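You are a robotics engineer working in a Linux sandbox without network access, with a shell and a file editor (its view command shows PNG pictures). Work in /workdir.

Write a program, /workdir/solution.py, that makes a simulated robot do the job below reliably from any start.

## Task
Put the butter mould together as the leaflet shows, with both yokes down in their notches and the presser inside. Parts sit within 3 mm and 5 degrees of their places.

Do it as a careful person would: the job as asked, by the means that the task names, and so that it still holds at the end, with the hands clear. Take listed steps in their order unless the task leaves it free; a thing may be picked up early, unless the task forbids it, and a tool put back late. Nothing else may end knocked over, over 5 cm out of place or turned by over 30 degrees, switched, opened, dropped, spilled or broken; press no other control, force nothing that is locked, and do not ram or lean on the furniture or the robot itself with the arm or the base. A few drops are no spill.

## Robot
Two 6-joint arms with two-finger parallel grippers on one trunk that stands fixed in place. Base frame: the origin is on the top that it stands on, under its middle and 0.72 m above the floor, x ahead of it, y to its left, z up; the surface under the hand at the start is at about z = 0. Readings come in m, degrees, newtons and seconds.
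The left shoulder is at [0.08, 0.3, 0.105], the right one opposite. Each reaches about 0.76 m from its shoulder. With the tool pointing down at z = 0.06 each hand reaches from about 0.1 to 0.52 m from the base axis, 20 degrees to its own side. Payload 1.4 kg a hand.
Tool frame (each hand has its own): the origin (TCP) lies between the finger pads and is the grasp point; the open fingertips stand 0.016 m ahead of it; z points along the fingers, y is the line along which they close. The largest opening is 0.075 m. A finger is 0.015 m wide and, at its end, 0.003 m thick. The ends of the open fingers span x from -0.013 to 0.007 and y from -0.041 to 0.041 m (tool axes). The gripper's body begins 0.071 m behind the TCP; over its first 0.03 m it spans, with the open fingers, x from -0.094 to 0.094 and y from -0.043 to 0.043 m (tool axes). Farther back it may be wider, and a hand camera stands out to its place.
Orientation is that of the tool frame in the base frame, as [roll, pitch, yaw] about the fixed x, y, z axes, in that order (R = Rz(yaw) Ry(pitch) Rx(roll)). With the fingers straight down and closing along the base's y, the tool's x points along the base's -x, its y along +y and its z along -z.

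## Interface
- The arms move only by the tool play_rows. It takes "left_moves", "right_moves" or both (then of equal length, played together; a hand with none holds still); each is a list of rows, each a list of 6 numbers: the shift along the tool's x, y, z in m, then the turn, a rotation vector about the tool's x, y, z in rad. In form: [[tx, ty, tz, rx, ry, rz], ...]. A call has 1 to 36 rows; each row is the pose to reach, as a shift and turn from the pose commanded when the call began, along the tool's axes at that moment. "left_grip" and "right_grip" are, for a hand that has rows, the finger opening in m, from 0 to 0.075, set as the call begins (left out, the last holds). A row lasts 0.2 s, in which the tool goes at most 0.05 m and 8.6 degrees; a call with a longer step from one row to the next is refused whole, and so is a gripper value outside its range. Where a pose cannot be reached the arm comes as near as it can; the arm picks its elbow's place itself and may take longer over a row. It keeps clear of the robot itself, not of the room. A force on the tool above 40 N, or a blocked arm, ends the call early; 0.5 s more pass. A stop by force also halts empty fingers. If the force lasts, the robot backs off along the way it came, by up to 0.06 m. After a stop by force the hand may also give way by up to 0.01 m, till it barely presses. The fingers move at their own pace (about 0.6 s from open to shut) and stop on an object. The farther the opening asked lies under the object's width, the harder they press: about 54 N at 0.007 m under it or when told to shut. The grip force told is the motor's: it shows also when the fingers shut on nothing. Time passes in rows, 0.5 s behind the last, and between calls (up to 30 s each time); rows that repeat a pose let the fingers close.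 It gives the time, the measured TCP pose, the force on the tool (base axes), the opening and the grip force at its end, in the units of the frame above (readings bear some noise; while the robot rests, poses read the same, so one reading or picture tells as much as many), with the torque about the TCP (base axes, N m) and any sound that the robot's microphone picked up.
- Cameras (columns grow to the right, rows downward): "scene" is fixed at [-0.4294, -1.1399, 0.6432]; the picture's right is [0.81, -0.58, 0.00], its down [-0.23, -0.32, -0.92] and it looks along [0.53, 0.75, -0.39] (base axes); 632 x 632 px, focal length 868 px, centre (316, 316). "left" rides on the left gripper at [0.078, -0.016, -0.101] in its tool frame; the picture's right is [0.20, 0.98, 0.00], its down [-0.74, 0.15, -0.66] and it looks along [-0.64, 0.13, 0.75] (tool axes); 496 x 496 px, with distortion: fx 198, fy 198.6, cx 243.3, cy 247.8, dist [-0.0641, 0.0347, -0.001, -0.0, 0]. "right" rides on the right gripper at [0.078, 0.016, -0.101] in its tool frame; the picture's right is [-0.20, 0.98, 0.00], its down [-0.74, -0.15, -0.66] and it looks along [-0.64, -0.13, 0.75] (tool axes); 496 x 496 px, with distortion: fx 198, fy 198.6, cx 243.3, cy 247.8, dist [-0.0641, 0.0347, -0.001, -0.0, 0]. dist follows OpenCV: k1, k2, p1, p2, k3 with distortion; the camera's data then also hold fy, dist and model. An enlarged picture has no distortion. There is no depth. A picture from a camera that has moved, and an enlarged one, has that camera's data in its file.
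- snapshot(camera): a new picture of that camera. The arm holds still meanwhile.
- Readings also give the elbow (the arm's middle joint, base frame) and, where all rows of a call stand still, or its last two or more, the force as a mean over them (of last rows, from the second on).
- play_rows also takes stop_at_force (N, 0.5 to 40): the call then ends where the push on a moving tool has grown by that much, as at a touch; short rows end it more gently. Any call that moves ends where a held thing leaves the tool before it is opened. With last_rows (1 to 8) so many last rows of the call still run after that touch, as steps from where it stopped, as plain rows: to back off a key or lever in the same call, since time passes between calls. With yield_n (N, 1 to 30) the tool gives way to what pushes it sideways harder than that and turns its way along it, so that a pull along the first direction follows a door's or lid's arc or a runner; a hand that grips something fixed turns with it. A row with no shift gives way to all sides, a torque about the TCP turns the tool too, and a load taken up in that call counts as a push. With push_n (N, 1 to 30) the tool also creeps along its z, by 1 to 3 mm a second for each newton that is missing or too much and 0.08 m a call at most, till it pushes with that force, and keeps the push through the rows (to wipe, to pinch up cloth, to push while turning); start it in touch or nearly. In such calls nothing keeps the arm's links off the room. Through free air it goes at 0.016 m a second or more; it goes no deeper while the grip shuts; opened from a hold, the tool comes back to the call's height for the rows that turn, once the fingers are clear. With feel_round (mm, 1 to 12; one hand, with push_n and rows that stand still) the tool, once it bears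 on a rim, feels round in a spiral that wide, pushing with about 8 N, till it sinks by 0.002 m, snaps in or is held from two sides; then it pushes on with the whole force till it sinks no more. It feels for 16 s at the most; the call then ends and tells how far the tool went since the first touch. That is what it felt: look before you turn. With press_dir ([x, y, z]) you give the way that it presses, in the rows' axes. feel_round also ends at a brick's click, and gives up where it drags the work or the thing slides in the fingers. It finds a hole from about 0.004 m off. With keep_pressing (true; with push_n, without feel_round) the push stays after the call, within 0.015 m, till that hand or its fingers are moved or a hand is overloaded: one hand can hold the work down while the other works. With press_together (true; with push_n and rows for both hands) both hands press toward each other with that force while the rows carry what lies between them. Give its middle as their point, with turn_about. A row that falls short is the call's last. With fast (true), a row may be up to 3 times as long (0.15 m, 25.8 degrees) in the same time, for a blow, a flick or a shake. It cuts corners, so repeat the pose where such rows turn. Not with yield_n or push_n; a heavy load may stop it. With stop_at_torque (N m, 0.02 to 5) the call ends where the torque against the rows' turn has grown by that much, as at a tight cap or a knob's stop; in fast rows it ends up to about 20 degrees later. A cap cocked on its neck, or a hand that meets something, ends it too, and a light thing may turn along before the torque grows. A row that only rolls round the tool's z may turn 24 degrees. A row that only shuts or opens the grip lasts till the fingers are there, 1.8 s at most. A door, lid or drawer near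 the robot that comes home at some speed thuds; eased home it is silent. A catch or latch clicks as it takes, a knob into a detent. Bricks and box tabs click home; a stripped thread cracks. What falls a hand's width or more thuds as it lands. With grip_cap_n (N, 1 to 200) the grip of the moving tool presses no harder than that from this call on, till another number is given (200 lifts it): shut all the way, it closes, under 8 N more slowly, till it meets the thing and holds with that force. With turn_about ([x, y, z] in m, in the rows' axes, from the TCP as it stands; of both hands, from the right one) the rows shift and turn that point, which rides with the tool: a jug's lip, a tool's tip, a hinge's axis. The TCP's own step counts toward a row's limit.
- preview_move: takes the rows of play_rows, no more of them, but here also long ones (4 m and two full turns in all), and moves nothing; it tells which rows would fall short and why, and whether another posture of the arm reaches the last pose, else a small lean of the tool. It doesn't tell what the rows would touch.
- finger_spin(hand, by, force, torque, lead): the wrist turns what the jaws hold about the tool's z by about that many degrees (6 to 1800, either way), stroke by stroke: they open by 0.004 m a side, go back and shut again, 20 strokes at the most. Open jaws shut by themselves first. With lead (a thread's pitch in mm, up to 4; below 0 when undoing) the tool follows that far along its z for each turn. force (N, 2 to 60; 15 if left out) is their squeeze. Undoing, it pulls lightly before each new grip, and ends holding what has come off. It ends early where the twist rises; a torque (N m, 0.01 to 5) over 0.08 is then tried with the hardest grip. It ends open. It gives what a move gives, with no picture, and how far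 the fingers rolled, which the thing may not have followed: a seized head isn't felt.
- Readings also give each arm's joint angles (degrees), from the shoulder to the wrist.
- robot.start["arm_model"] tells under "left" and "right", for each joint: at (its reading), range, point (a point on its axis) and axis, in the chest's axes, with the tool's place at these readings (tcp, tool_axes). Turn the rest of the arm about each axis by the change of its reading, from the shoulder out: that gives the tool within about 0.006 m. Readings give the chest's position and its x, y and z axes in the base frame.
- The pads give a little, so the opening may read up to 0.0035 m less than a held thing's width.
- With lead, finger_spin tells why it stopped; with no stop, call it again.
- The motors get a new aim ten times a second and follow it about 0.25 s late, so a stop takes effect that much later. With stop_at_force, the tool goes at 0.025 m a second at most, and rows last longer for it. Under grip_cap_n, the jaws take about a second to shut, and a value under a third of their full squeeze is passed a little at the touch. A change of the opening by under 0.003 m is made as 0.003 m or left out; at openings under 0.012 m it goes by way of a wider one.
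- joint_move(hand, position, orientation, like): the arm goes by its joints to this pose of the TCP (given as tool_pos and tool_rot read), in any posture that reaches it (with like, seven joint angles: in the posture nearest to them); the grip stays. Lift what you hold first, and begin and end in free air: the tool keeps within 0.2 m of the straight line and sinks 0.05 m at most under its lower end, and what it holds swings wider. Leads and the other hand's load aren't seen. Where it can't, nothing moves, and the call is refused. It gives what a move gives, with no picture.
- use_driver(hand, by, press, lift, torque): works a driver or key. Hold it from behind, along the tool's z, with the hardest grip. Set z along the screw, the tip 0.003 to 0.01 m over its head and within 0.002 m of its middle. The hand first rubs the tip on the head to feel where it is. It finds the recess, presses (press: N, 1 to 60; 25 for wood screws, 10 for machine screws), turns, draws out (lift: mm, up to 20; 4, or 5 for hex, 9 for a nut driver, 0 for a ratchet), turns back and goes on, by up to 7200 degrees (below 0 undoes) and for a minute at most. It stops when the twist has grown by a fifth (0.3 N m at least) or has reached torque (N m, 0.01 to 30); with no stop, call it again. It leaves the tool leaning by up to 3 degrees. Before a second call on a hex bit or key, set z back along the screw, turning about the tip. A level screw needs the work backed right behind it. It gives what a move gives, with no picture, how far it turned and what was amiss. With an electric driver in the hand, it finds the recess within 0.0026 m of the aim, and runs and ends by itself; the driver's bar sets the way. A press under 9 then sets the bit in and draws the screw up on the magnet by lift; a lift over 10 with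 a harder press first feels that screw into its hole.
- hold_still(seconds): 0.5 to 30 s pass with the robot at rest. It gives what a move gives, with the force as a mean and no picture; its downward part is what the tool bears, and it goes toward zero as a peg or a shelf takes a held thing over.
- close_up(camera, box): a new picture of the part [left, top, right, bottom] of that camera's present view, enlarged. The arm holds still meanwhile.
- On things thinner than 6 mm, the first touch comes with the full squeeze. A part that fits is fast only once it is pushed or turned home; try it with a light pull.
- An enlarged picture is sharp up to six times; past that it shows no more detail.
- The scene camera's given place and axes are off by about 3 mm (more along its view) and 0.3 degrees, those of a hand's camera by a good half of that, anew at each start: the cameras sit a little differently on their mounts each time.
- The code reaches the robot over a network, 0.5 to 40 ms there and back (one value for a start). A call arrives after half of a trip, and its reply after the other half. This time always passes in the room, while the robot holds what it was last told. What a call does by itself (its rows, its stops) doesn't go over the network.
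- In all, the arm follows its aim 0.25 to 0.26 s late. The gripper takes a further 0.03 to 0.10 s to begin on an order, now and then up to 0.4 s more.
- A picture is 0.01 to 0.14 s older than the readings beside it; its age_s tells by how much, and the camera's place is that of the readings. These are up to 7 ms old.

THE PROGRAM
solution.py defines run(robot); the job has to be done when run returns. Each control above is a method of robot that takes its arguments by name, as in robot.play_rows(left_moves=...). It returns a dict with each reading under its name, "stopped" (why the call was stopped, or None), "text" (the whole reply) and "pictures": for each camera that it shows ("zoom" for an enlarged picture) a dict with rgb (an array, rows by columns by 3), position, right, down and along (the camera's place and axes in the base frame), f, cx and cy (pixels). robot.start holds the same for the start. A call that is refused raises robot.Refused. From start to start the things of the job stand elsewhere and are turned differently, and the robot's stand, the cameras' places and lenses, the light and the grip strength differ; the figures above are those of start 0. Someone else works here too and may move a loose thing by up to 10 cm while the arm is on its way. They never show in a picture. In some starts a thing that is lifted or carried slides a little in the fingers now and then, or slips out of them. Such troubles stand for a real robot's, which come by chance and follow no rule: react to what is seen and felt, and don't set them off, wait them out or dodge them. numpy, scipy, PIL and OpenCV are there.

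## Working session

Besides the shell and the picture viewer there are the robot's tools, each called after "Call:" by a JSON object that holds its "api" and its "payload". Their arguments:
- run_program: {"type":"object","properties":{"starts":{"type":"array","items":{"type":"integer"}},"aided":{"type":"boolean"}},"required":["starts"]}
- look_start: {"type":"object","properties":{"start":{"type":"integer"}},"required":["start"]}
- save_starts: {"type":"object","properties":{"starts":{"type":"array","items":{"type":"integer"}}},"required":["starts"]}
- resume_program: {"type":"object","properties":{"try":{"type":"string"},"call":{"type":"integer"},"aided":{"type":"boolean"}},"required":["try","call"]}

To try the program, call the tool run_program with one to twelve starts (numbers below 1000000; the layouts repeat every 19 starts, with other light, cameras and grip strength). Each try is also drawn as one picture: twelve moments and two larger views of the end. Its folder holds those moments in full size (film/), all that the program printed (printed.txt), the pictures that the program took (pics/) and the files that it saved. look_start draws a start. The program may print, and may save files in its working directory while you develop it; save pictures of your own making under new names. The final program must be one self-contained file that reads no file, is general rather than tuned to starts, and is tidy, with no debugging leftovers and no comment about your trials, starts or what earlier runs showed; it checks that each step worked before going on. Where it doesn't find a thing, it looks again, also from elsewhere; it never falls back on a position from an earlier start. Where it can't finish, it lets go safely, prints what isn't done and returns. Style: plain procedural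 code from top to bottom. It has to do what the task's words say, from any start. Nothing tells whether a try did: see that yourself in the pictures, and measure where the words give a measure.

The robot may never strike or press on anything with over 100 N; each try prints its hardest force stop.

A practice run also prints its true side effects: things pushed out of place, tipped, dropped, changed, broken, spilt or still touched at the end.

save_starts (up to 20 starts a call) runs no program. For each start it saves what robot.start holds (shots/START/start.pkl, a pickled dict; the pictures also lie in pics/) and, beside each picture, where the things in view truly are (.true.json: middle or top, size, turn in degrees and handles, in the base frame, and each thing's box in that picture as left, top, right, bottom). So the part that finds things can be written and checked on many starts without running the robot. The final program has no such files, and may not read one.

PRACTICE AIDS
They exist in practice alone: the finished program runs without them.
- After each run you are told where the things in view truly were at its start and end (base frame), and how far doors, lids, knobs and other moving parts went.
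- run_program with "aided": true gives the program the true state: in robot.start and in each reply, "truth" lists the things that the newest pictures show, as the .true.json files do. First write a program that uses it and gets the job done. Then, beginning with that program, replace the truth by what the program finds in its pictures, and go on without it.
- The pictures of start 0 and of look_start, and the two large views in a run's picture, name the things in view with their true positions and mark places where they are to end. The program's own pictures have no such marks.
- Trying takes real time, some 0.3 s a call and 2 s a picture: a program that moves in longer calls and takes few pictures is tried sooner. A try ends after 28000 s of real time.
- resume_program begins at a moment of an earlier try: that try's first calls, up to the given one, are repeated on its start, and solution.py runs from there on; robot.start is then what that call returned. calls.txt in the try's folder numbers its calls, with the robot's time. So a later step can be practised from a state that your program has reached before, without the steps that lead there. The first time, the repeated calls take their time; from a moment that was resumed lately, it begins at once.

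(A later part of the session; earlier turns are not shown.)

View /tmp/sheet.png

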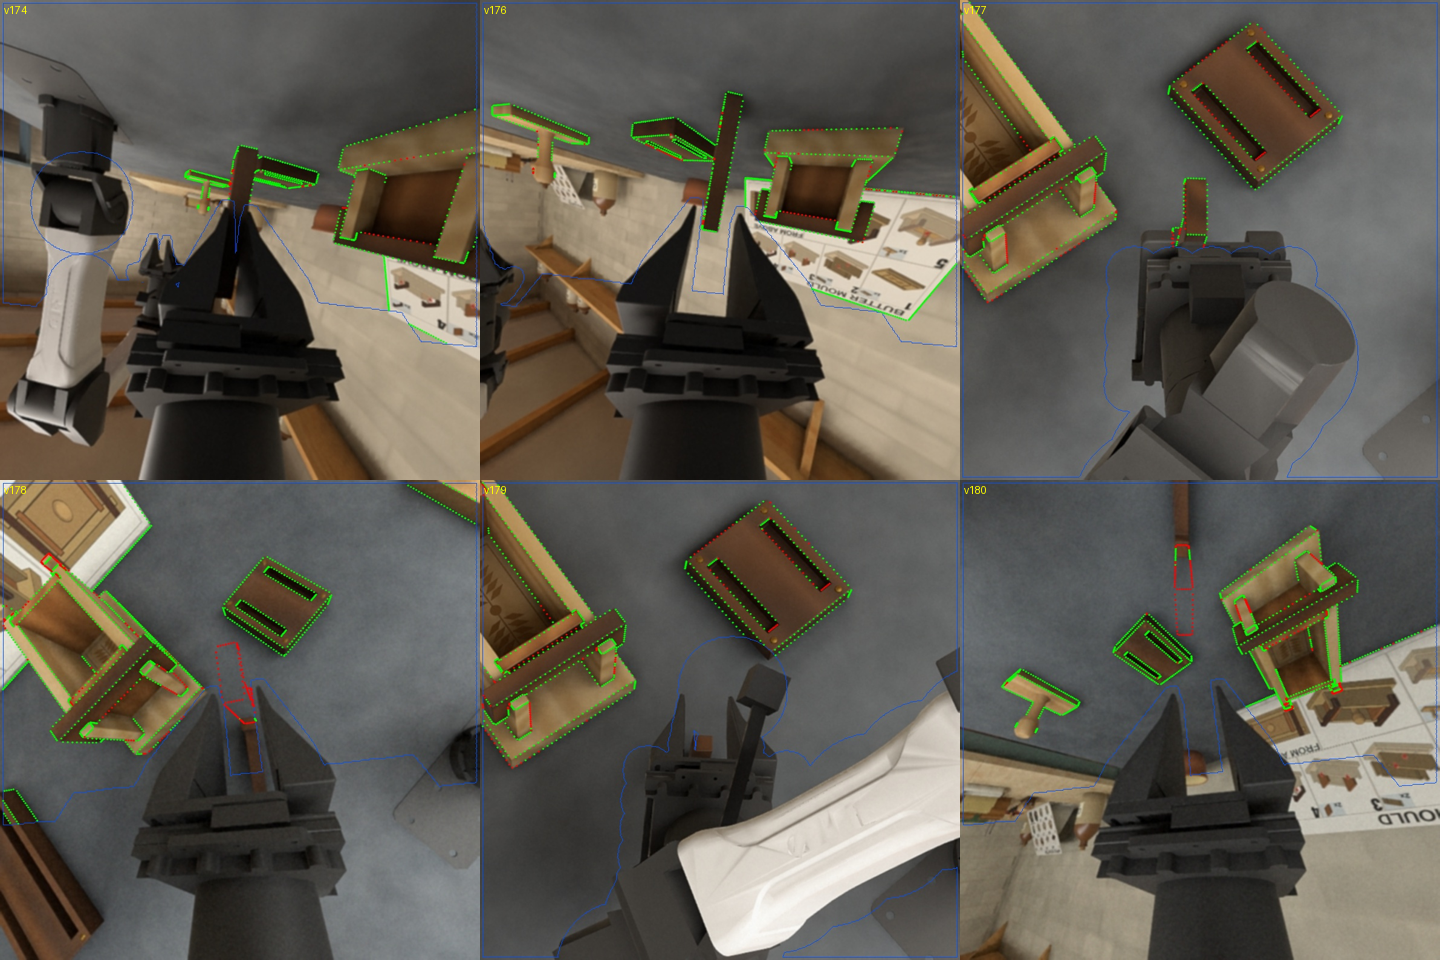

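```bash
cd /workdir; ls; ls dev src; wc -l src/*.py; cat dev/build.sh; grep -n "WAYS" -A32 src/d_plan.py | head -90
```

```text
__pycache__
dev
pics
runs
shots
solution.py
src
start0
dev:
R.pkl
__pycache__
a.png
arm_err.py
b.png
build.sh
counter
crop.py
debug.py
dim_base.png
dim_end.png
dim_pres.png
dim_side.png
dim_yoke.png
dims.py
dropkinds
ed.py
err.pkl
f0.png
f1.png
f10.png
f11.png
f12.png
f13.png
f14.png
f15.png
f16.png
f17.png
f18.png
f2.png
f3.png
f4.png
f5.png
f6.png
f7.png
f8.png
f9.png
kin0.py
l0.png
l13.png
l2.png
l7.png
lg.sh
lib.py
m.py
m0.png
m1.png
m2.png
measure.py
mont.py
overlay.py
reach.py
rect.py
resume_from
rule.pkl
sheet.py
solution_033.py
solution_036.py
src_v1
src_v2
src_v3
src_v4
src_v5
src_v6
src_v7
src_v8
src_v9
t1.py
t2.py
t_a.py
t_c.py
t_cache.py
t_err.py
t_face.py
t_find.py
t_g.py
t_leaf.py
t_lie.py
t_lock.py
t_lock2.py
t_lock3.py
t_own.py
t_plan.py
t_post.py
t_prof.py
t_push.py
t_r.py
t_reg.py
t_replay.py
t_res.py
t_route.py
t_rule.py
t_seek.py
t_slack.py
t_slide.py
t_tone2.py
t_tumble.py
t_tumble2.py
t_turn.py
t_turn2.py
t_turn3.py
t_upd.py
t_x.py
tones.py
tr.sh
tumble.py
unused.py
vis0.py
x_deep.py
x_dropdata.py
x_drops.py
x_dropstop.py
x_endtest.py
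x_miss.py
x_nudge.py
x_recover.py
x_resume.py
x_survey.py
x_yoke2.py
x_yoketest.py
yokeways

src:
a_geom.py
b_vision.py
c_motion.py
d_plan.py
e_job.py
f_steps.py
   317 src/a_geom.py
   735 src/b_vision.py
   184 src/c_motion.py
   390 src/d_plan.py
   112 src/e_job.py
   405 src/f_steps.py
  2143 total
#!/bin/sh
# usage: build.sh [extra files]  -> solution.py
cd /workdir; cat src/*.py "$@" > solution.py; python3 -m py_compile solution.py && wc -l solution.py
224:WAYS = {
225-    # A lower corner dips into the groove and is drawn to the groove's wall and end.
226-    "side": ((92, 6, 0), ANY_CORNER, [
227-        (-5, -4, 22, -6, 2.5, 0, 0, 0), (-5, -4, 11, -6, 2.5, 0, 0, 4), (-5, -4, 8, -6, 2.5, 0, 2, 3),
228-        (-4, 9, 7, -6, 2.5, 0, 2, 6), (-2, 7, 4, -1, 2.5, 0, 1.5, 5), (13, 2, 4, 0, 2, 0, 0.5, 7),
229-        (11, 1, 2, 0, 0, 0, 2, 4)]),
230-    # One edge enters its housing askew and is the hinge for the other; the sides give way and close on it.
231-    "end": ((33.4, -5, 0), EITHER_END, [
232-        (-4, 5, 88, 0, 0, 45, 0, 0), (-4, 5, 63, 0, 0, 45, 0, 6), (1.5, 5, 63, 0, 0, 45, 0, 3),
233-        (1.5, 2.5, 63, 0, 0, 30, 0, 4), (1.5, -0.5, 63, 0, 0, 20, 0, 3), (1.5, -3, 63, 0, 0, 3, 0, 6),
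234-        (0, -3, 61, 0, 0, 2, 0, 3), (0, -2, 58, 0, 0, -3, 0, 7), (0, 0, 54, 0, 0, 0, 0, 4)]),
235-    # One leg hooks behind a side, the other follows, and the bar slides along the sides into the notches.
236-    "yoke": ((42.5, 0, 0), EITHER_END, [
237-        (6, -6, 43, 0, 11, 0, 0, 0), (6, -6, 22, 0, 11, 0, 0, 6), (-2.5, -6, 22, 0, 11, 0, 0, 4),
238-        (-1.5, -6, 18, 0, 0, 0, 0, 5), (0, -6, 8, -6, 0, 0, 2, 6), (0, 10, 6, -6, 0, 0, 2, 10)]),
239-    # A corner dips into the mould and is drawn into the mould's corner.
240-    "presser": ((54, 29, 0), ANY_CORNER, [
241-        (-6, -6, 80, -9, 5, 0, 0, 0), (-6, -6, 61, -9, 5, 0, 1, 6), (3, 3, 60, -9, 5, 0, 1, 4),
242-        (2, 2, 54, 0, 0, 0, 1, 6), (0, 0, 44, 0, 0, 0, 0, 3)]),
243-}
244-
245-
246-def way_of(kind, mirror, every_row=False):
247-    """The poses of a part in the frame of its place along its mirrored way, and the forces that press it down."""
248:    point, _, steps = WAYS[kind]
249-    sx, sy = mirror
250-    point = at(*np.multiply(point, (sx, sy, 1)))
251-    steps = np.array(steps) * (sx, sy, 1, sy, sx, sx * sy, 1, 1)
252-    if every_row:
253-        steps = np.vstack([np.linspace(a, b, int(b[7]) + 1)[1:] for a, b in zip(steps[:-1], steps[1:])])
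254-    return np.array([point @ at(*step[:3]) @ turn(*step[3:6]) @ inv(point) for step in steps]), steps[:, 6]
255-
256-
257-def seated(state, kind):
258-    return [name for name, on in state["belief"]["on"].items() if on == "base" and kind_of(name) == kind]
259-
260-
261-def free_seats(state, kind):
262-    """The places in the base's frame that are still empty for this kind."""
263-    taken = [state["belief"]["pose"][name] for name in seated(state, kind)]
264-    return [seat for seat in SEATS[kind] if all(norm((seat - pose)[:2, 3]) > 0.02 for pose in taken)]
265-
266-
267-def fitting_costs(state, arm, name, holds, limit):
268-    """The choices of place, way round and mirroring for a part, and the cost of each with each grasp, up to a limit."""
269-    kind, base = kind_of(name), state["belief"]["pose"]["base"]
270:    choices = list(itertools.product(free_seats(state, kind), SAME[kind], WAYS[kind][1]))
271-    beside = [name] + (["end 1", "end 2"] if kind == "yoke" else [])
272-    costs = np.tile(slant_costs(at(z=50), holds, 50), (len(choices), 1))
273-    usable = np.isfinite(costs[0])
274-    for cost, (seat, same, mirror) in zip(costs, choices if usable.any() else ()):
275-        poses = np.concatenate([base @ seat @ way_of(kind, mirror)[0], approach(kind, base @ seat)]) @ same
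276-        cost[usable] += path_cost(state, arm, poses @ holds[usable, None], (JAWS[kind][1][0] + 4) * MM, beside)
277-    return choices, np.where(costs < limit + state["setbacks"], costs, np.inf)
278-
279-
280-def resting_spots(state, arm, name, stance):
281-    """Poses on the bench, with room around them, at which a part can wait like this for a new grasp."""
282-    spots = corners([np.arange(140, 520, 20), np.arange(-520, 521, 26), np.arange(0, 360, 20)])
283-    poses = np.array([at(x, y) for x, y, _ in spots]) @ spin(2, spots[:, 2] * DEG)
284-    x, y, _ = moved(stance, shape_of(name)["skin"]).T
285-    outline = corners([np.linspace(x.min(), x.max(), 6), np.linspace(y.min(), y.max(), 3), [0.015]])
286-    return poses[distances(state, obstacles(state, arm, [name]), moved(poses, outline)).min(1) > 30 * MM] @ stance
287-
288-
289-def spot_for(state, name, spots, down, up):
290-    """The cost, the grasp's index and the spot with which a part is best set down and taken anew.
291-
292-    down and up list the grasps for these two steps, each as its cost, arm, pose and index.
293-    """
294-    def cheapest(options):
295-        options = sorted(options, key=lambda option: option[0])[:14]
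296-        table = np.array([cost + reach_cost(state, arm, approach(kind_of(name), spots @ hold)[:, [0, -1]])[1]
297-                          for cost, arm, hold, _ in options])
298-        return table.min(0), [options[i] for i in table.argmin(0)]
299-
300-    (down_cost, down), (up_cost, up) = cheapest(down), cheapest(up)
301-    total = down_cost + up_cost + norm((spots - state["belief"]["pose"]["base"])[:, :2, 3], axis=1)
302-    total += state["setbacks"] * state["rng"].random(len(spots))
```

```bash
cd /workdir; cat src/c_motion.py; sed -n 1,222p src/d_plan.py
```

```text
# ------------------------------------------------------------------ motion
# An arm's "q" is what its joints read and its "aim" what they are told. A
# joint only moves once its aim leads it by its friction's worth.

FRICTION = np.array([0.38, 1.4, 0.85, 0.62, 0.75, 0.6]) * DEG
STIFFNESS = np.array([80, 80, 80, 10, 10, 10])


def tool_reading(reply, hand):
    return at(*np.divide(reply[hand + "_tool_pos"], MM)) @ turn(*reply[hand + "_tool_rot"])


def take_readings(arm, reply):
    arm["q"] = joints_for(arm, tool_reading(reply, arm["hand"]))
    arm["width"] = reply[arm["hand"] + "_grip_width"]


def new_arm(start, hand):
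    foot = np.array(start["arm_model"][hand]["point"][0]) * [1, 1, 0] + start["chest position"]
    arm = {"hand": hand, "foot": at(*foot / MM), "load": None,
           "lag": {1: FRICTION.copy(), -1: FRICTION.copy()},
           "mount": inv(tool_reading(start, hand)) @ camera_pose(start["pictures"][hand])}
    take_readings(arm, start)
    arm["pictured"] = arm["q"]
    return arm


def anchor(state, arm):
    """Aim the arm at the pose that it has, so that its aim is known."""
    arm["aim"] = arm["q"].clip(JOINT_LOW, JOINT_HIGH)
    tool = tool_at(arm, arm["aim"])
    angles = Rotation.from_matrix(tool[:3, :3]).as_euler("xyz", degrees=True)
    take_readings(arm, state["robot"].joint_move(hand=arm["hand"], position=tool[:3, 3].tolist(),
                                                 orientation=angles.tolist()))


def stepped(arm, path, pace):
    """A path of joint angles after its first, in steps no longer than this share of a row's limit."""
    steps = []
    for a, b in zip(path[:-1], path[1:]):
        tools = tool_at(arm, np.linspace(a, b, 9))
        twists = 8 * twist_of(inv(tools[:-1]) @ tools[1:])
        rows = max(norm(twists[:, :3], axis=1).max() / 0.047, norm(twists[:, 3:], axis=1).max() / (8 * DEG))
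        steps += list(np.linspace(a, b, int(rows / pace) + 2)[1:])
    return np.array(steps)


def is_holding(arm):
    """Whether the fingers stand as far apart as what they took is thick."""
    return abs(arm["width"] + MM - arm["thickness"]) < 4 * MM


def held_pose(state, arm):
    """Where the part in the hand is, in the robot's frame."""
    return true_tool(state["belief"], arm, arm["q"]) @ state["belief"]["pose"][arm["load"]]


def play(state, arm, aims, opening=None):
    """Send the aim through these joint angles, a row each."""
    hand = arm["hand"]
    aims = stepped(arm, [arm["aim"], *np.clip(aims, JOINT_LOW, JOINT_HIGH)], 1)
    grip = {} if opening is None else {hand + "_grip": float(opening)}
    for first in range(0, len(aims), 36):
        part = aims[first:first + 36]
        rows = twist_of(inv(tool_at(arm, arm["aim"])) @ tool_at(arm, part))
        reply = state["robot"].play_rows(**{hand + "_moves": rows.tolist()}, **grip)
        arm["aim"] = part[-1]
        take_readings(arm, reply)
        if reply["stopped"] or "short" in reply["text"]:
            anchor(state, arm)
        name = arm["load"]
        if name and not is_holding(arm):
            state["near"][name] = held_pose(state, arm)[:3, 3]
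            forget(state["belief"], name)
            state["lost"].add(name)
            arm["load"] = None
            raise Setback(f"{name} has left the fingers")
        if reply["stopped"]:
            raise Setback(f"the {hand} arm was stopped: {reply['stopped']}")


def leading(arm, path):
    """The aims that take the joints along a path in spite of their friction."""
    way = (np.diff([arm["q"], *path], axis=0) / (0.04 * DEG)).clip(-1, 1)
    return path + way * np.where(way > 0, arm["lag"][1], arm["lag"][-1])


def glide(state, arm, path, pace, opening=None):
    """Move through free air along a path of joint angles, and learn how far the joints trail their aim."""
    path = stepped(arm, [arm["q"], *path], pace)
    aims = leading(arm, path)
    play(state, arm, [*aims, aims[-1]], opening)
    stretch = path[-1] - path[max(len(path) - 4, 0)]
    for way, lag in arm["lag"].items():
        moving = (way * stretch > 1.2 * DEG) & (way * (aims[-1] - path[-1]) > 0)
        lag += 0.3 * moving * ((way * (arm["aim"] - arm["q"])).clip(0, 2.2 * FRICTION) - lag)


def settle(state, arm, tool, point, tolerance):
    """Bring the tool to a pose by small moves of the joints that are worth it.

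    The tolerance holds for a frame that is fixed to the tool. Gives the error that is left there, in tolerances.
    """
    tolerance = np.array(tolerance) * ([MM] * 3 + [DEG] * 3)
    for moves_left in range(4, -1, -1):
        error = twist_of(inv(true_tool(state["belief"], arm, arm["q"]) @ point) @ tool @ point) / tolerance
        if np.abs(error).max() < 1 or not moves_left:
            break
        slope = jacobian(arm, arm["q"], point) / tolerance[:, None]
        scatter = (norm(slope, axis=0) * 0.22 * FRICTION) ** 2
        room = JOINT_LOW - arm["q"], JOINT_HIGH - arm["q"]
        options = []
        for moving in itertools.product((0, 1), repeat=6):
            change = (np.linalg.lstsq(slope * moving, error, rcond=None)[0] * moving).clip(*room)
            options.append((norm(slope @ change - error) ** 2 + scatter @ moving, tuple(change)))
        change = np.array(min(options)[1])
        if not change.any():
            break
        aim = leading(arm, [arm["q"] + change])[0]
        play(state, arm, [*np.linspace(arm["aim"], aim, 4)[1:], aim])
    return np.abs(error).max()


def set_fingers(state, arm, opening):
    play(state, arm, [arm["aim"]] * 4, opening)


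def relax(state, arm):
    """Take the strain off what the hand holds or touches."""
    play(state, arm, np.linspace(arm["aim"], arm["q"], 4)[1:])


def pressing(arm, q, point):
    """How far the joints have to be led for each newton that a point fixed to the tool presses down."""
    return -(tool_at(arm, q) @ point)[2, :3] @ jacobian(arm, q, point)[:3] / STIFFNESS


def frame_around(state, camera, spot):
    """The part of a camera's picture that shows the surroundings of a spot, or else all of it."""
    lens, arm = state["lenses"][camera], state["arms"].get(camera)
    size = np.array(lens["rgb"].shape[1::-1])
    if spot is not None:
        pose = true_tool(state["belief"], arm, arm["q"]) @ arm["mount"] if arm else camera_pose(lens)
        x, y, depth = moved(inv(pose), spot[None])[0]
        half = min(0.16 * lens["f"] / max(depth, 0.01), size.min() / 2)
        middle = (np.array([x, y]) * lens["f"] / max(depth, 0.01) + [lens["cx"], lens["cy"]]).clip(half, size - half)
        return [int(v) for v in (*middle - half, *middle + half)]
    return [0, 0, int(size[0]), int(size[1])]


def look(state, camera, spot=None):
    """Take a picture into the belief, allowing for what may have changed since the last one."""
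    belief = state["belief"]
    picture = state["robot"].close_up(camera=camera, box=frame_around(state, camera, spot))["pictures"]["zoom"]
    for hand, arm in state["arms"].items():
        kept = np.exp(-0.05 - norm(arm["q"] - arm["pictured"]) / (60 * DEG))
        belief["slack"][hand] *= kept
        fade(belief, (hand, "slack"), kept, SLACK)
        arm["pictured"] = arm["q"]
    for name, pose in belief["pose"].items():
        if belief["on"][name] in HANDS:
            widen(belief, name, held_spread(name, pose, 0.2))
        elif name in seated(state, "side"):
            widen(belief, name, spread(0, 0, 0, 0.3, 0, 0))
        elif belief["on"][name] is None and name not in FIXED:
            widen(belief, name, lying_spread(pose, 0.3, 0.2))
    view = make_view(belief, camera, picture, state["arms"])
    update(state, view)
    # In the mould the presser's plate lies in shadow, so its knob has to show that it is there.
    if seated(state, "presser") and tone_share(state["belief"], view, "presser", KNOB) > 0.75:
        view["confirms"].add("presser")
    loose = [name for name in THINGS if state["belief"]["on"].get(name) is None]
    state["lost"] = (state["lost"] | view["denies"] & set(loose) - set(FIXED)) - view["confirms"]
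    for name, pose in standing(state["belief"]).items():
        if name not in state["lost"]:
            state["near"][name] = (pose @ shape_of(name)["middle"])[:3, 3]
    for name in loose:
        search = search_tumbled if state["surveyed"] and name != "base" else search_upright
        if name in state["lost"] and camera in state["trusted"] and search(state, view, name):
            state["lost"].remove(name)
            state["near"][name] = (state["belief"]["pose"][name] @ shape_of(name)["middle"])[:3, 3]
    return view


# --------------------------------------------------------------- obstacles

CELL = 0.01
FAR_BENCH = np.arange(0.45, 0.85, CELL), np.arange(-0.85, 0.85, CELL)
CLUTTER_HEIGHT = 0.16
SAFE_HEIGHT = 0.105


def note_bench(state, view):
    """Note which cells of the bench's far part a view shows bare, and which covered by something unknown."""
    belief = state["belief"]
    pixels = project(view, moved(from_world(belief, view), corners([*FAR_BENCH, [0]])))
    known = cv2.dilate(explained(belief, view).astype(np.uint8), np.ones((9, 9), np.uint8)) > 0
    shown = lookup(view["open"] & ~known, pixels)
    bright, red = lookup(view["tones"], pixels).T
    bare = (np.abs(red) < 0.17) & (bright < 0.3)
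    state["bare"] = state["bare"] | shown & bare
    state["covered"] = state["covered"] | shown & ~bare
    blocked = (state["covered"] & ~state["bare"]).reshape(len(FAR_BENCH[0]), -1).astype(np.uint8)
    blocked = cv2.morphologyEx(blocked, cv2.MORPH_OPEN, np.ones((3, 3), np.uint8))
    blocked[-1] = 1
    state["free"] = distance_transform_edt(1 - blocked) * CELL


def obstacles(state, arm, but):
    """Boxes, as pose and half sizes, for the things and the robot's own posts."""
    posts = [(at(z=55), [55, 55, 60]), (TRUNK @ at(z=260), [35, 35, 280])]
    posts += [(other["foot"] @ at(z=150), [75, 75, 260]) for other in state["arms"].values() if other is not arm]
    boxes = [(pose, np.array(half) * MM) for pose, half in posts]
    for name, pose in standing(state["belief"]).items():
        if name not in but:
            for box in shape_of(name)["hull"]:
                boxes.append((pose @ at(*box.mean(1) / MM), np.ptp(box, axis=1) / 2 + 8 * MM * (name == "leaflet")))
    return boxes


def distances(state, boxes, points):
    """How far points are from the nearest box or unknown thing."""
    flat = points.reshape(-1, 3)
    cells = (flat[:, [1, 0]] - [FAR_BENCH[1][0], FAR_BENCH[0][0]]) / CELL
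    aside = lookup(state["free"], cells) + (FAR_BENCH[0][0] - flat[:, 0]).clip(0) - 15 * MM
    nearest = np.hypot(aside.clip(0), (flat[:, 2] - CLUTTER_HEIGHT).clip(0))
    flat = flat.astype(np.float32).T
    for pose, half in boxes:
        local = inv(pose).astype(np.float32)
        beyond = np.abs(local[:3, :3] @ flat + local[:3, 3:]) - half[:, None].astype(np.float32)
        nearest = np.minimum(nearest, norm(beyond.clip(0), axis=0) + beyond.max(0).clip(None, 0))
    return nearest.reshape(points.shape[:-1])


def clearance(state, arm, q, opening, load=None, but=()):
    """At each of these joint readings, the gap between the arm, with any points that it carries, and the room."""
    points, radii = arm_balls(arm, q + state["belief"]["offset"][arm["hand"]], opening)
    if load is not None:
        points = np.concatenate([points, moved(true_tool(state["belief"], arm, q), load)], -2)
        radii = np.r_[radii, np.zeros(len(load))]
    off_foot = norm(points[..., :2] - arm["foot"][:2, 3], axis=-1) - 0.07
    off_foot[..., :len(LINK_BALLS[0]) + len(LINK_BALLS[1])] = np.inf
    return (np.min([distances(state, obstacles(state, arm, but), points), points[..., 2], off_foot], 0) - radii).min(-1)


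def load_points(state, arm):
    name = arm["load"]
    return moved(state["belief"]["pose"][name], shape_of(name)["skin"]) if name else None


# ------------------------------------------------------------------ travel

def lifted(arm, q):
    """Joint angles with the tool above its pose at q, nearer to the shoulder or not."""
    tool = tool_at(arm, q)
    inward = (arm["foot"] - tool)[:2, 3]
    shifts = [at(*inward / norm(inward) * back, up)
              for up in (0, 30, 60, 100, 150) for back in (0, 40, 90) if up >= back / 2]
    options = joints_for(arm, np.array(shifts) @ tool).clip(JOINT_LOW + 2 * DEG, JOINT_HIGH - 2 * DEG)
    return [q, *options[np.isfinite(options).all(1)][1:]]


def lowest(state, arm, q):
    """The height of the lowest point of the hand and of what it holds."""
    points = FINGER if arm["load"] is None else np.vstack([FINGER, load_points(state, arm)])
    return moved(true_tool(state["belief"], arm, q), points)[..., 2].min()


def route(state, arm, goal, opening):
    """The joint angles through which the arm best gets to a goal: clear of everything, and high if it can."""
    load = load_points(state, arm)

    def gaps(a, b):
        line = np.vstack([a, stepped(arm, [a, b], 0.35)])
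        return clearance(state, arm, line, opening, load)

    def leads_out(end, via):
        line = gaps(end, via)
        return line.min() > min(line[0] - 2 * MM, 15 * MM)

    def best_of(paths):
        best, best_worth = None, 0
        for path in paths:
            legs = list(zip(path[:-1], path[1:]))
            too_low = 0.1 * max(SAFE_HEIGHT - min(lowest(state, arm, np.linspace(a, b, 5)) for a, b in legs), 0)
            if min(clearance(state, arm, np.array(path), opening, load).min(), 35 * MM) - too_low > best_worth:
                gap = min(35 * MM, *(gaps(a, b).min() for a, b in legs))
                if gap > 6 * MM and gap - too_low > best_worth:
                    best, best_worth = [*path, goal], gap - too_low
        return best

    def around(q):
        return (q + state["rng"].normal(size=6) * 15 * DEG).clip(JOINT_LOW, JOINT_HIGH)

    def ways_out(end):
        vias = [via for via in lifted(arm, end) if leads_out(end, via)]
        if clearance(state, arm, np.array(vias), opening, load).max() < 15 * MM:
            vias += [via for via in map(around, [vias[-1], end] * 60) if leads_out(end, via)][:12]
        return vias

    pairs = sorted(itertools.product(ways_out(arm["q"]), ways_out(goal)),
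                   key=lambda pair: norm(pair[0] - arm["q"]) + norm(pair[1] - goal))
    detours = ((a, around((a + b) / 2), b) for a, b in itertools.islice(itertools.cycle(pairs), 300))
    path = best_of(pairs) or best_of(detours)
    if not path:
        raise Setback(f"the {arm['hand']} arm has no clear way")
    return path


# ------------------------------------------------------------------ grasps
# For each of a part's axes along which the fingers can close: its thickness there,
# and the opening that they come and go with. A side that lies flat is too wide for
# them, and is taken by the horn beside a notch.

JAWS = {"side": {0: (6.5, 14.5), 1: (12, 30)}, "end": {0: (66.8, 75), 1: (10, 28)},
        "yoke": {1: (14, 30), 2: (16, 32)}, "presser": {0: (28, 44), 1: (28, 44)}}
RISE = {"side": 60, "end": 60, "yoke": 40, "presser": 52}
# How a fallen part lies, with what is to come up pointing along x, and the point over which the fingertips end.
FALLEN = {"side": [(turn(y=90) @ turn(z=90), (88.75 * s, 0, 75.7)) for s in BOTH],
          "end": [(turn(y=90) @ turn(z=90), (0, 0, z)) for z in (52, 34)],
          "yoke": [(turn(x=a), (x, 0, 30)) for a in (90, -90) for x in (18, -10)] + [(turn(x=180), (20, 0, 0))],
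          "presser": [(turn(y=102) @ turn(z=90), (0, 0, 81)), (turn(y=118.5), (0, 0, 81))]}


def jaws(kind, hold):
    return np.multiply(JAWS[kind][np.abs(hold[:3, 1]).argmax()], MM)


def grasps(kind):
    """Poses of the tool in a part's frame that keep the rest of the hand off it, and what each costs."""
    spins = range(0, 360, 20) if kind == "presser" else (0, 180)
    pinches = list(itertools.product({"side": (0, -25, 25), "end": (0, -7, 7)}.get(kind, [0]), range(-40, 41, 8)))
    if kind == "end":
        pinches += [(16 * way, tilt * way) for way in BOTH for tilt in (45, 55, 70, 90)]
    poses, costs = [], []
    for about, (shift, tilt) in itertools.product(spins, pinches):
        tip = 16 * np.cos(tilt * DEG) + 4 * abs(np.sin(tilt * DEG))
        height = {"side": 52, "end": 54, "yoke": 28 + tip, "presser": 75}[kind]
        poses.append(at(shift, 0, height) @ turn(y=180 + tilt, z=about))
        costs.append(0.5 * (shift != 0))
    tilts = (0, 12, 24, 31, 38) if kind == "side" else (-30, -15, 0, 12, 24, 31, 38)
    on_fallen = itertools.product(FALLEN[kind], (0, 180), (0, 180), tilts, (2, 4.5))
    for (rotation, point), way, about, tilt, gap in on_fallen:
        # The back of a finger slopes, and needs room where it comes down upright beside an edge.
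        tips = at(3 * (about > 0 and tilt == 0), 0, gap + 8 * abs(np.sin(tilt * DEG))) @ turn(y=180 + tilt)
        poses.append(turn(z=way) @ inv(laid(kind, rotation, point)) @ tips @ turn(z=about) @ at(1, 0, -16))
        costs.append(gap)
    poses, hull, balls = np.array(poses), SHAPES[kind]["hull"], LINK_BALLS[3]
    beyond = np.abs(moved(poses, balls[:, :3])[:, :, None] - hull.mean(2)) - np.ptp(hull, axis=2) / 2
    clear = (norm(beyond.clip(0), axis=3).min(2) - balls[:, 3]).min(1) > 8 * MM
    return poses[clear], np.array(costs)[clear]


def slant_costs(stance, holds, limit=75):
    """What the hand's slant costs in each of these grasps on a part that stands like this on the bench."""
    tools, balls = stance @ holds, LINK_BALLS[3]
    slant = np.arccos(-tools[:, 2, 2].clip(-1, 1)) / DEG
    bottom = (moved(tools, balls[:, :3])[..., 2] - balls[:, 3]).min(1)
    return np.where((slant < limit) & (bottom > 5 * MM), (slant / 35) ** 2, np.inf)


def reach_cost(state, arm, tools):
    """For paths of tool poses: their joint readings and a cost that grows toward the limits of reach."""
    q = motor_joints(state["belief"], arm, tools)
    spare = np.nan_to_num(np.minimum(q - JOINT_LOW, JOINT_HIGH - q), nan=-1).min((-1, -2)) / DEG
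    stretch = np.nan_to_num((55 - q[..., 2].min(-1) / DEG).clip(0) / 15)
    return q, np.where(spare > 0.7, 3 / spare.clip(1) + 2 * (3 - spare).clip(0) + stretch ** 2, np.inf)


def path_cost(state, arm, tools, openings, but=()):
    """The cost of reach and of narrow gaps for paths of tool poses; infinite where one cannot be taken."""
    q, cost = reach_cost(state, arm, tools)
    for i in np.flatnonzero(np.isfinite(cost)):
        gap = clearance(state, arm, q[i], np.resize(openings, len(q))[i], but=but).min() / MM
        cost[i] += 4 / max(gap, 1.5) + 4 * max(1.5 - gap, 0) if gap > -3 else np.inf
    return cost


def approach(kind, poses):
    """Paths that come down on these poses, or lead off them, at right angles to their y."""
    up = [0, 0, 1] - poses[..., :3, 1] * poses[..., 2, 1, None]
    paths = np.repeat(poses[..., None, :, :], 4, -3)
    paths[..., :3, 3] += RISE[kind] * MM * np.c_[[1, 0.66, 0.33, 0]] * up[..., None, :]
    return paths


def taking_cost(state, arm, name, pose, holds):
    """For each grasp, the cost of coming down on a part at this pose."""
    kind, tools = kind_of(name), pose @ holds
    cost = np.where(tools[:, 2, 2] < -0.3, 0, np.inf)
    usable = np.isfinite(cost)
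    if usable.any():
        openings = [jaws(kind, hold)[1] for hold in holds[usable]]
        cost[usable] = path_cost(state, arm, approach(kind, tools[usable]), openings, [name])
    return cost


# -------------------------------------------------------------- ways to fit
# The fits are closer than the arm is exact. So each part comes in askew and
# off to one side, and is then drawn against what it has to lie along. A way has
# a point of the part, the mirrorings that it allows, and that point's steps
# from its place: x, y, z, turns about x, y, z, newtons pressed down, and rows.

EITHER_END = [(1, 1), (-1, 1)]
```

```bash
cd /workdir; sed -n 300,400p src/d_plan.py; cat src/e_job.py
```

```text
    (down_cost, down), (up_cost, up) = cheapest(down), cheapest(up)
    total = down_cost + up_cost + norm((spots - state["belief"]["pose"]["base"])[:, :2, 3], axis=1)
    total += state["setbacks"] * state["rng"].random(len(spots))
    best = np.inf, None, None
    for i in np.argsort(total)[:150]:
        if total[i] < best[0]:
            cost = sum(cost + taking_cost(state, arm, name, spots[i], hold[None])[0]
                       for cost, arm, hold, _ in (down[i], up[i]))
            best = min(best, (cost, down[i][3], spots[i]), key=lambda option: option[0])
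    return best


def best_spot(state, arm, name, holds, costs, onward):
    """Where to set down a part held in one of these grasps: upright, or else so that it can be got upright.

    onward gives for each hand the cost of fitting with each of the kind's grasps. Gives cost, grasp's index and pose.
    """
    usual, own = grasps(kind_of(name))
    best = np.inf, None, None
    for level, stances in enumerate(STANCES[kind_of(name)]):
        for stance in stances:
            down = [(cost + 10 * level, arm, holds[i], i)
                    for i, cost in enumerate(costs + slant_costs(stance, holds)) if np.isfinite(cost)]
            up = [(cost, state["arms"][hand], usual[i], i) for hand in onward
                  for i, cost in enumerate(onward[hand] + slant_costs(stance, usual)) if np.isfinite(cost)]
            spots = resting_spots(state, arm, name, stance) if down and up else []
            if len(spots):
                best = min(best, spot_for(state, name, spots, down, up), key=lambda option: option[0])
        if best[0] < 10 * (level + 1) + np.min(costs):
            break
        onward = dict.fromkeys(HANDS, own + np.min([slant_costs(stance, usual) for stance in stances], 0))
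    return best


def onward_costs(state, name):
    """For each hand, the cost of fitting a part with each of its kind's grasps."""
    holds, costs = grasps(kind_of(name))
    return {hand: costs + fitting_costs(state, arm, name, holds, 11)[1].min(0) for hand, arm in state["arms"].items()}


def choose_grasp(state, names):
    """The arm, part and grasp to go on with, if any: to fit the part at once, or else to stand it nearer."""
    belief, kind = state["belief"], kind_of(names[0])
    holds, own = grasps(kind)
    onward = {name: onward_costs(state, name) for name in names}
    # An end is the same upside down.
    flips = [np.eye(4), at(z=75) @ turn(x=180)] if kind == "end" else [np.eye(4)]
    taking, options = {}, []
    for name, hand, flip in itertools.product(names, HANDS, range(len(flips))):
        cost = taking_cost(state, state["arms"][hand], name, belief["pose"][name] @ flips[flip], holds)
        taking[name, hand, flip] = cost + [state["tried"].count((name, hand, index)) for index in range(len(holds))]
        cost = taking[name, hand, flip] + onward[name][hand]
        options.append((cost.min(), name, hand, flip, cost.argmin()))
    if min(options)[0] > 6:
        for (name, hand, flip), cost in taking.items():
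            cost, index, _ = best_spot(state, state["arms"][hand], name, holds, cost + own, onward[name])
            options.append((cost + 3, name, hand, flip, index or 0))
    cost, name, hand, flip, index = min(options)
    if not np.isfinite(cost):
        return None
    if flip:
        put(belief, name, belief["pose"][name] @ flips[flip], spread(3, 3, 3, 3, 3, 3, SHAPES[kind]["middle"]))
    state["tried"].append((name, hand, index))
    return state["arms"][hand], name, holds[index]


# The fingertips' path in a push: how far past the part's rear, and how high.
PUSH = [(-20, 70), (-20, 35), (-20, 0), (5, 0), (30, 0), (55, 0), (45, 70)]


def choose_push(state, name):
    """The arm and the path of its shut fingers that best push a part into the open, and within easy reach."""
    rng = state["rng"]
    points = moved(state["belief"]["pose"][name], shape_of(name)["faces"][0])
    best = np.inf, None, None
    for arm, point in itertools.product(state["arms"].values(), rng.choice(points, 600)):
        frame = at(*point[:2] / MM, max(point[2] / MM - 6, 3)) @ spin(2, rng.uniform(0, 2 * np.pi))
        along, aside, _ = moved(inv(frame), points).T / MM
        rear = along[np.abs(aside) < 12].min()
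        hand = turn(z=rng.uniform(0, 360)) @ turn(y=180 + rng.normal() * 25) @ at(z=-16)
        tools = frame @ [at(rear + x, 0, z) for x, z in PUSH] @ hand
        shifted = points[::4] + np.multiply.outer([0, 12, 30, 55], frame[:3, 0])[:, None] * MM
        room = distances(state, obstacles(state, arm, [name]), shifted).min(1) / MM
        if room.min() > min(room[0] - 1, 10):
            off_reach = abs(norm((shifted[-1].mean(0) - arm["foot"][:3, 3])[:2]) / MM - 300)
            cost = abs(aside.mean()) / 10 + off_reach / 40 - min(room[-1], 50) / 8
            if cost < best[0]:
                cost += path_cost(state, arm, tools[None, :3], 0)[0]
                cost += path_cost(state, arm, tools[None, 3:], 0, [name])[0]
                best = min(best, (cost, arm, tools), key=lambda option: option[0])
    return best[1:]


# ------------------------------------------------------------------ survey

SOUGHT = ("base", "side rack", "end rack", "leaflet", "presser", "yoke 1", "yoke 2")
STATIONS = ([("scene", 0)] + [(hand, outward) for hand in HANDS for outward in (-50, -15, 25)]
            + [(hand, outward) for hand in HANDS for outward in (-70, -32, 5, 50)])


def raised_joints(arm, outward):
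    """The hand high above the bench, swung out to its own side by this many degrees."""
    return np.array([outward * np.sign(arm["foot"][1, 3]), -5, 92, 82, 0, 0]) * DEG


def travel(state, arm, goal, opening=None):
    if not np.isfinite(goal).all():
        raise Setback(f"the {arm['hand']} arm does not reach")
    path = route(state, arm, goal, max(arm["width"], opening or 0))
    glide(state, arm, path, 0.55 if arm["load"] else 0.8, opening)


def swing(state, arm, outward):
    goal = raised_joints(arm, outward)
    if norm(arm["q"] - goal) < 10 * DEG:
        return
    if state["surveyed"]:
        travel(state, arm, goal)
    else:
        glide(state, arm, [np.r_[arm["q"][0], goal[1:]], goal], 0.8)


def parking(lens, arm):
    """The outward swing, well out of the way, at which the arm hides least of the bench from the scene camera."""
    sights = corners([np.linspace(0.15, 0.5, 8), np.linspace(-0.55, 0.35, 19), [0.03]]) - lens["position"]
    sights /= norm(sights, axis=1, keepdims=True)

    def hidden(outward):
        middles, radii = arm_balls(arm, raised_joints(arm, outward), 0.05)
        return (norm(np.cross(sights[:, None], middles - lens["position"]), axis=2) < radii).any(1).mean()

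    return min((70, 85, 100, 110), key=lambda outward: hidden(outward) + outward / 2000)


def park(state, but=None):
    for hand, arm in state["arms"].items():
        if hand != but:
            swing(state, arm, parking(state["lenses"]["scene"], arm))


def go_to(state, arm, tool, opening=None):
    """With the other arm out of the way, take the tool to a pose."""
    park(state, arm["hand"])
    travel(state, arm, motor_joints(state["belief"], arm, tool).clip(JOINT_LOW, JOINT_HIGH), opening)


def visit(state, camera, outward):
    park(state, camera)
    if camera in HANDS:
        swing(state, state["arms"][camera], outward + state["setbacks"] * state["rng"].uniform(-2, 2))
    return look(state, camera)


def survey(state):
    """Look over the bench afresh, from the scene camera and both hands, till the hands have seen all its things."""
    state.update(belief=new_belief(state["arms"]), lost=set(SOUGHT), trusted={"scene"}, bare=False, covered=False)
    unseen = set(SOUGHT) - {"leaflet"}
    for count, (camera, outward) in enumerate(STATIONS, 1):
        view = visit(state, camera, outward)
        if camera in state["trusted"] - {"scene"}:
            unseen -= view["confirms"]
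            note_bench(state, view)
        for name in unseen & view["denies"] & (state["lost"] | set(FIXED)):
            forget(state["belief"], name)
            state["lost"].add(name)
        if camera not in state["trusted"] or "leaflet" in state["lost"]:
            look(state, "scene")
        if count >= 7 and not unseen and "leaflet" not in state["lost"] and state["trusted"] >= set(HANDS):
            state["surveyed"] = True
            return
    raise Setback("the things on the bench were not all found")


def overlook(state, spot):
    """Look down on a spot from one of the sides that a hand can get to."""
    tools = np.array([at(*spot[:2] / MM, 190) @ turn(y=180 + tilt, z=about) @ at(back) for about, tilt, back in
                      itertools.product(range(0, 360, 30), (-15, 0, 15), (-20, 50))])
    costs = {hand: path_cost(state, arm, tools[:, None], 0.075) + 2 * state["rng"].random(len(tools))
             for hand, arm in state["arms"].items()}
    hand = min(HANDS, key=lambda hand: costs[hand].min())
    if not np.isfinite(costs[hand].min()):
        return look(state, "scene", spot)
    go_to(state, state["arms"][hand], tools[costs[hand].argmin()])
    return look(state, hand)


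def seek(state, name):
    """Look for a thing from above where it was last or seems to be, and from all around, till a view bears it out."""
    state["hint"].pop(name, None)
    stations = [None, STATIONS[0], None, None, *STATIONS[1:7], None, None, *STATIONS[7:], None, None]
    for count, station in enumerate(stations):
        if name not in state["lost"]:
            view = overlook(state, state["near"][name])
        elif station:
            view = visit(state, *station)
        elif name in state["hint"]:
            view = overlook(state, state["hint"][name])
            state["hint"].pop(name)
        else:
            view = overlook(state, state["near"][name] + state["rng"].normal(size=3) * min(count, 4) * 15 * MM)
        if name in view["confirms"]:
            return
    raise Setback(f"{name} is not found")
```

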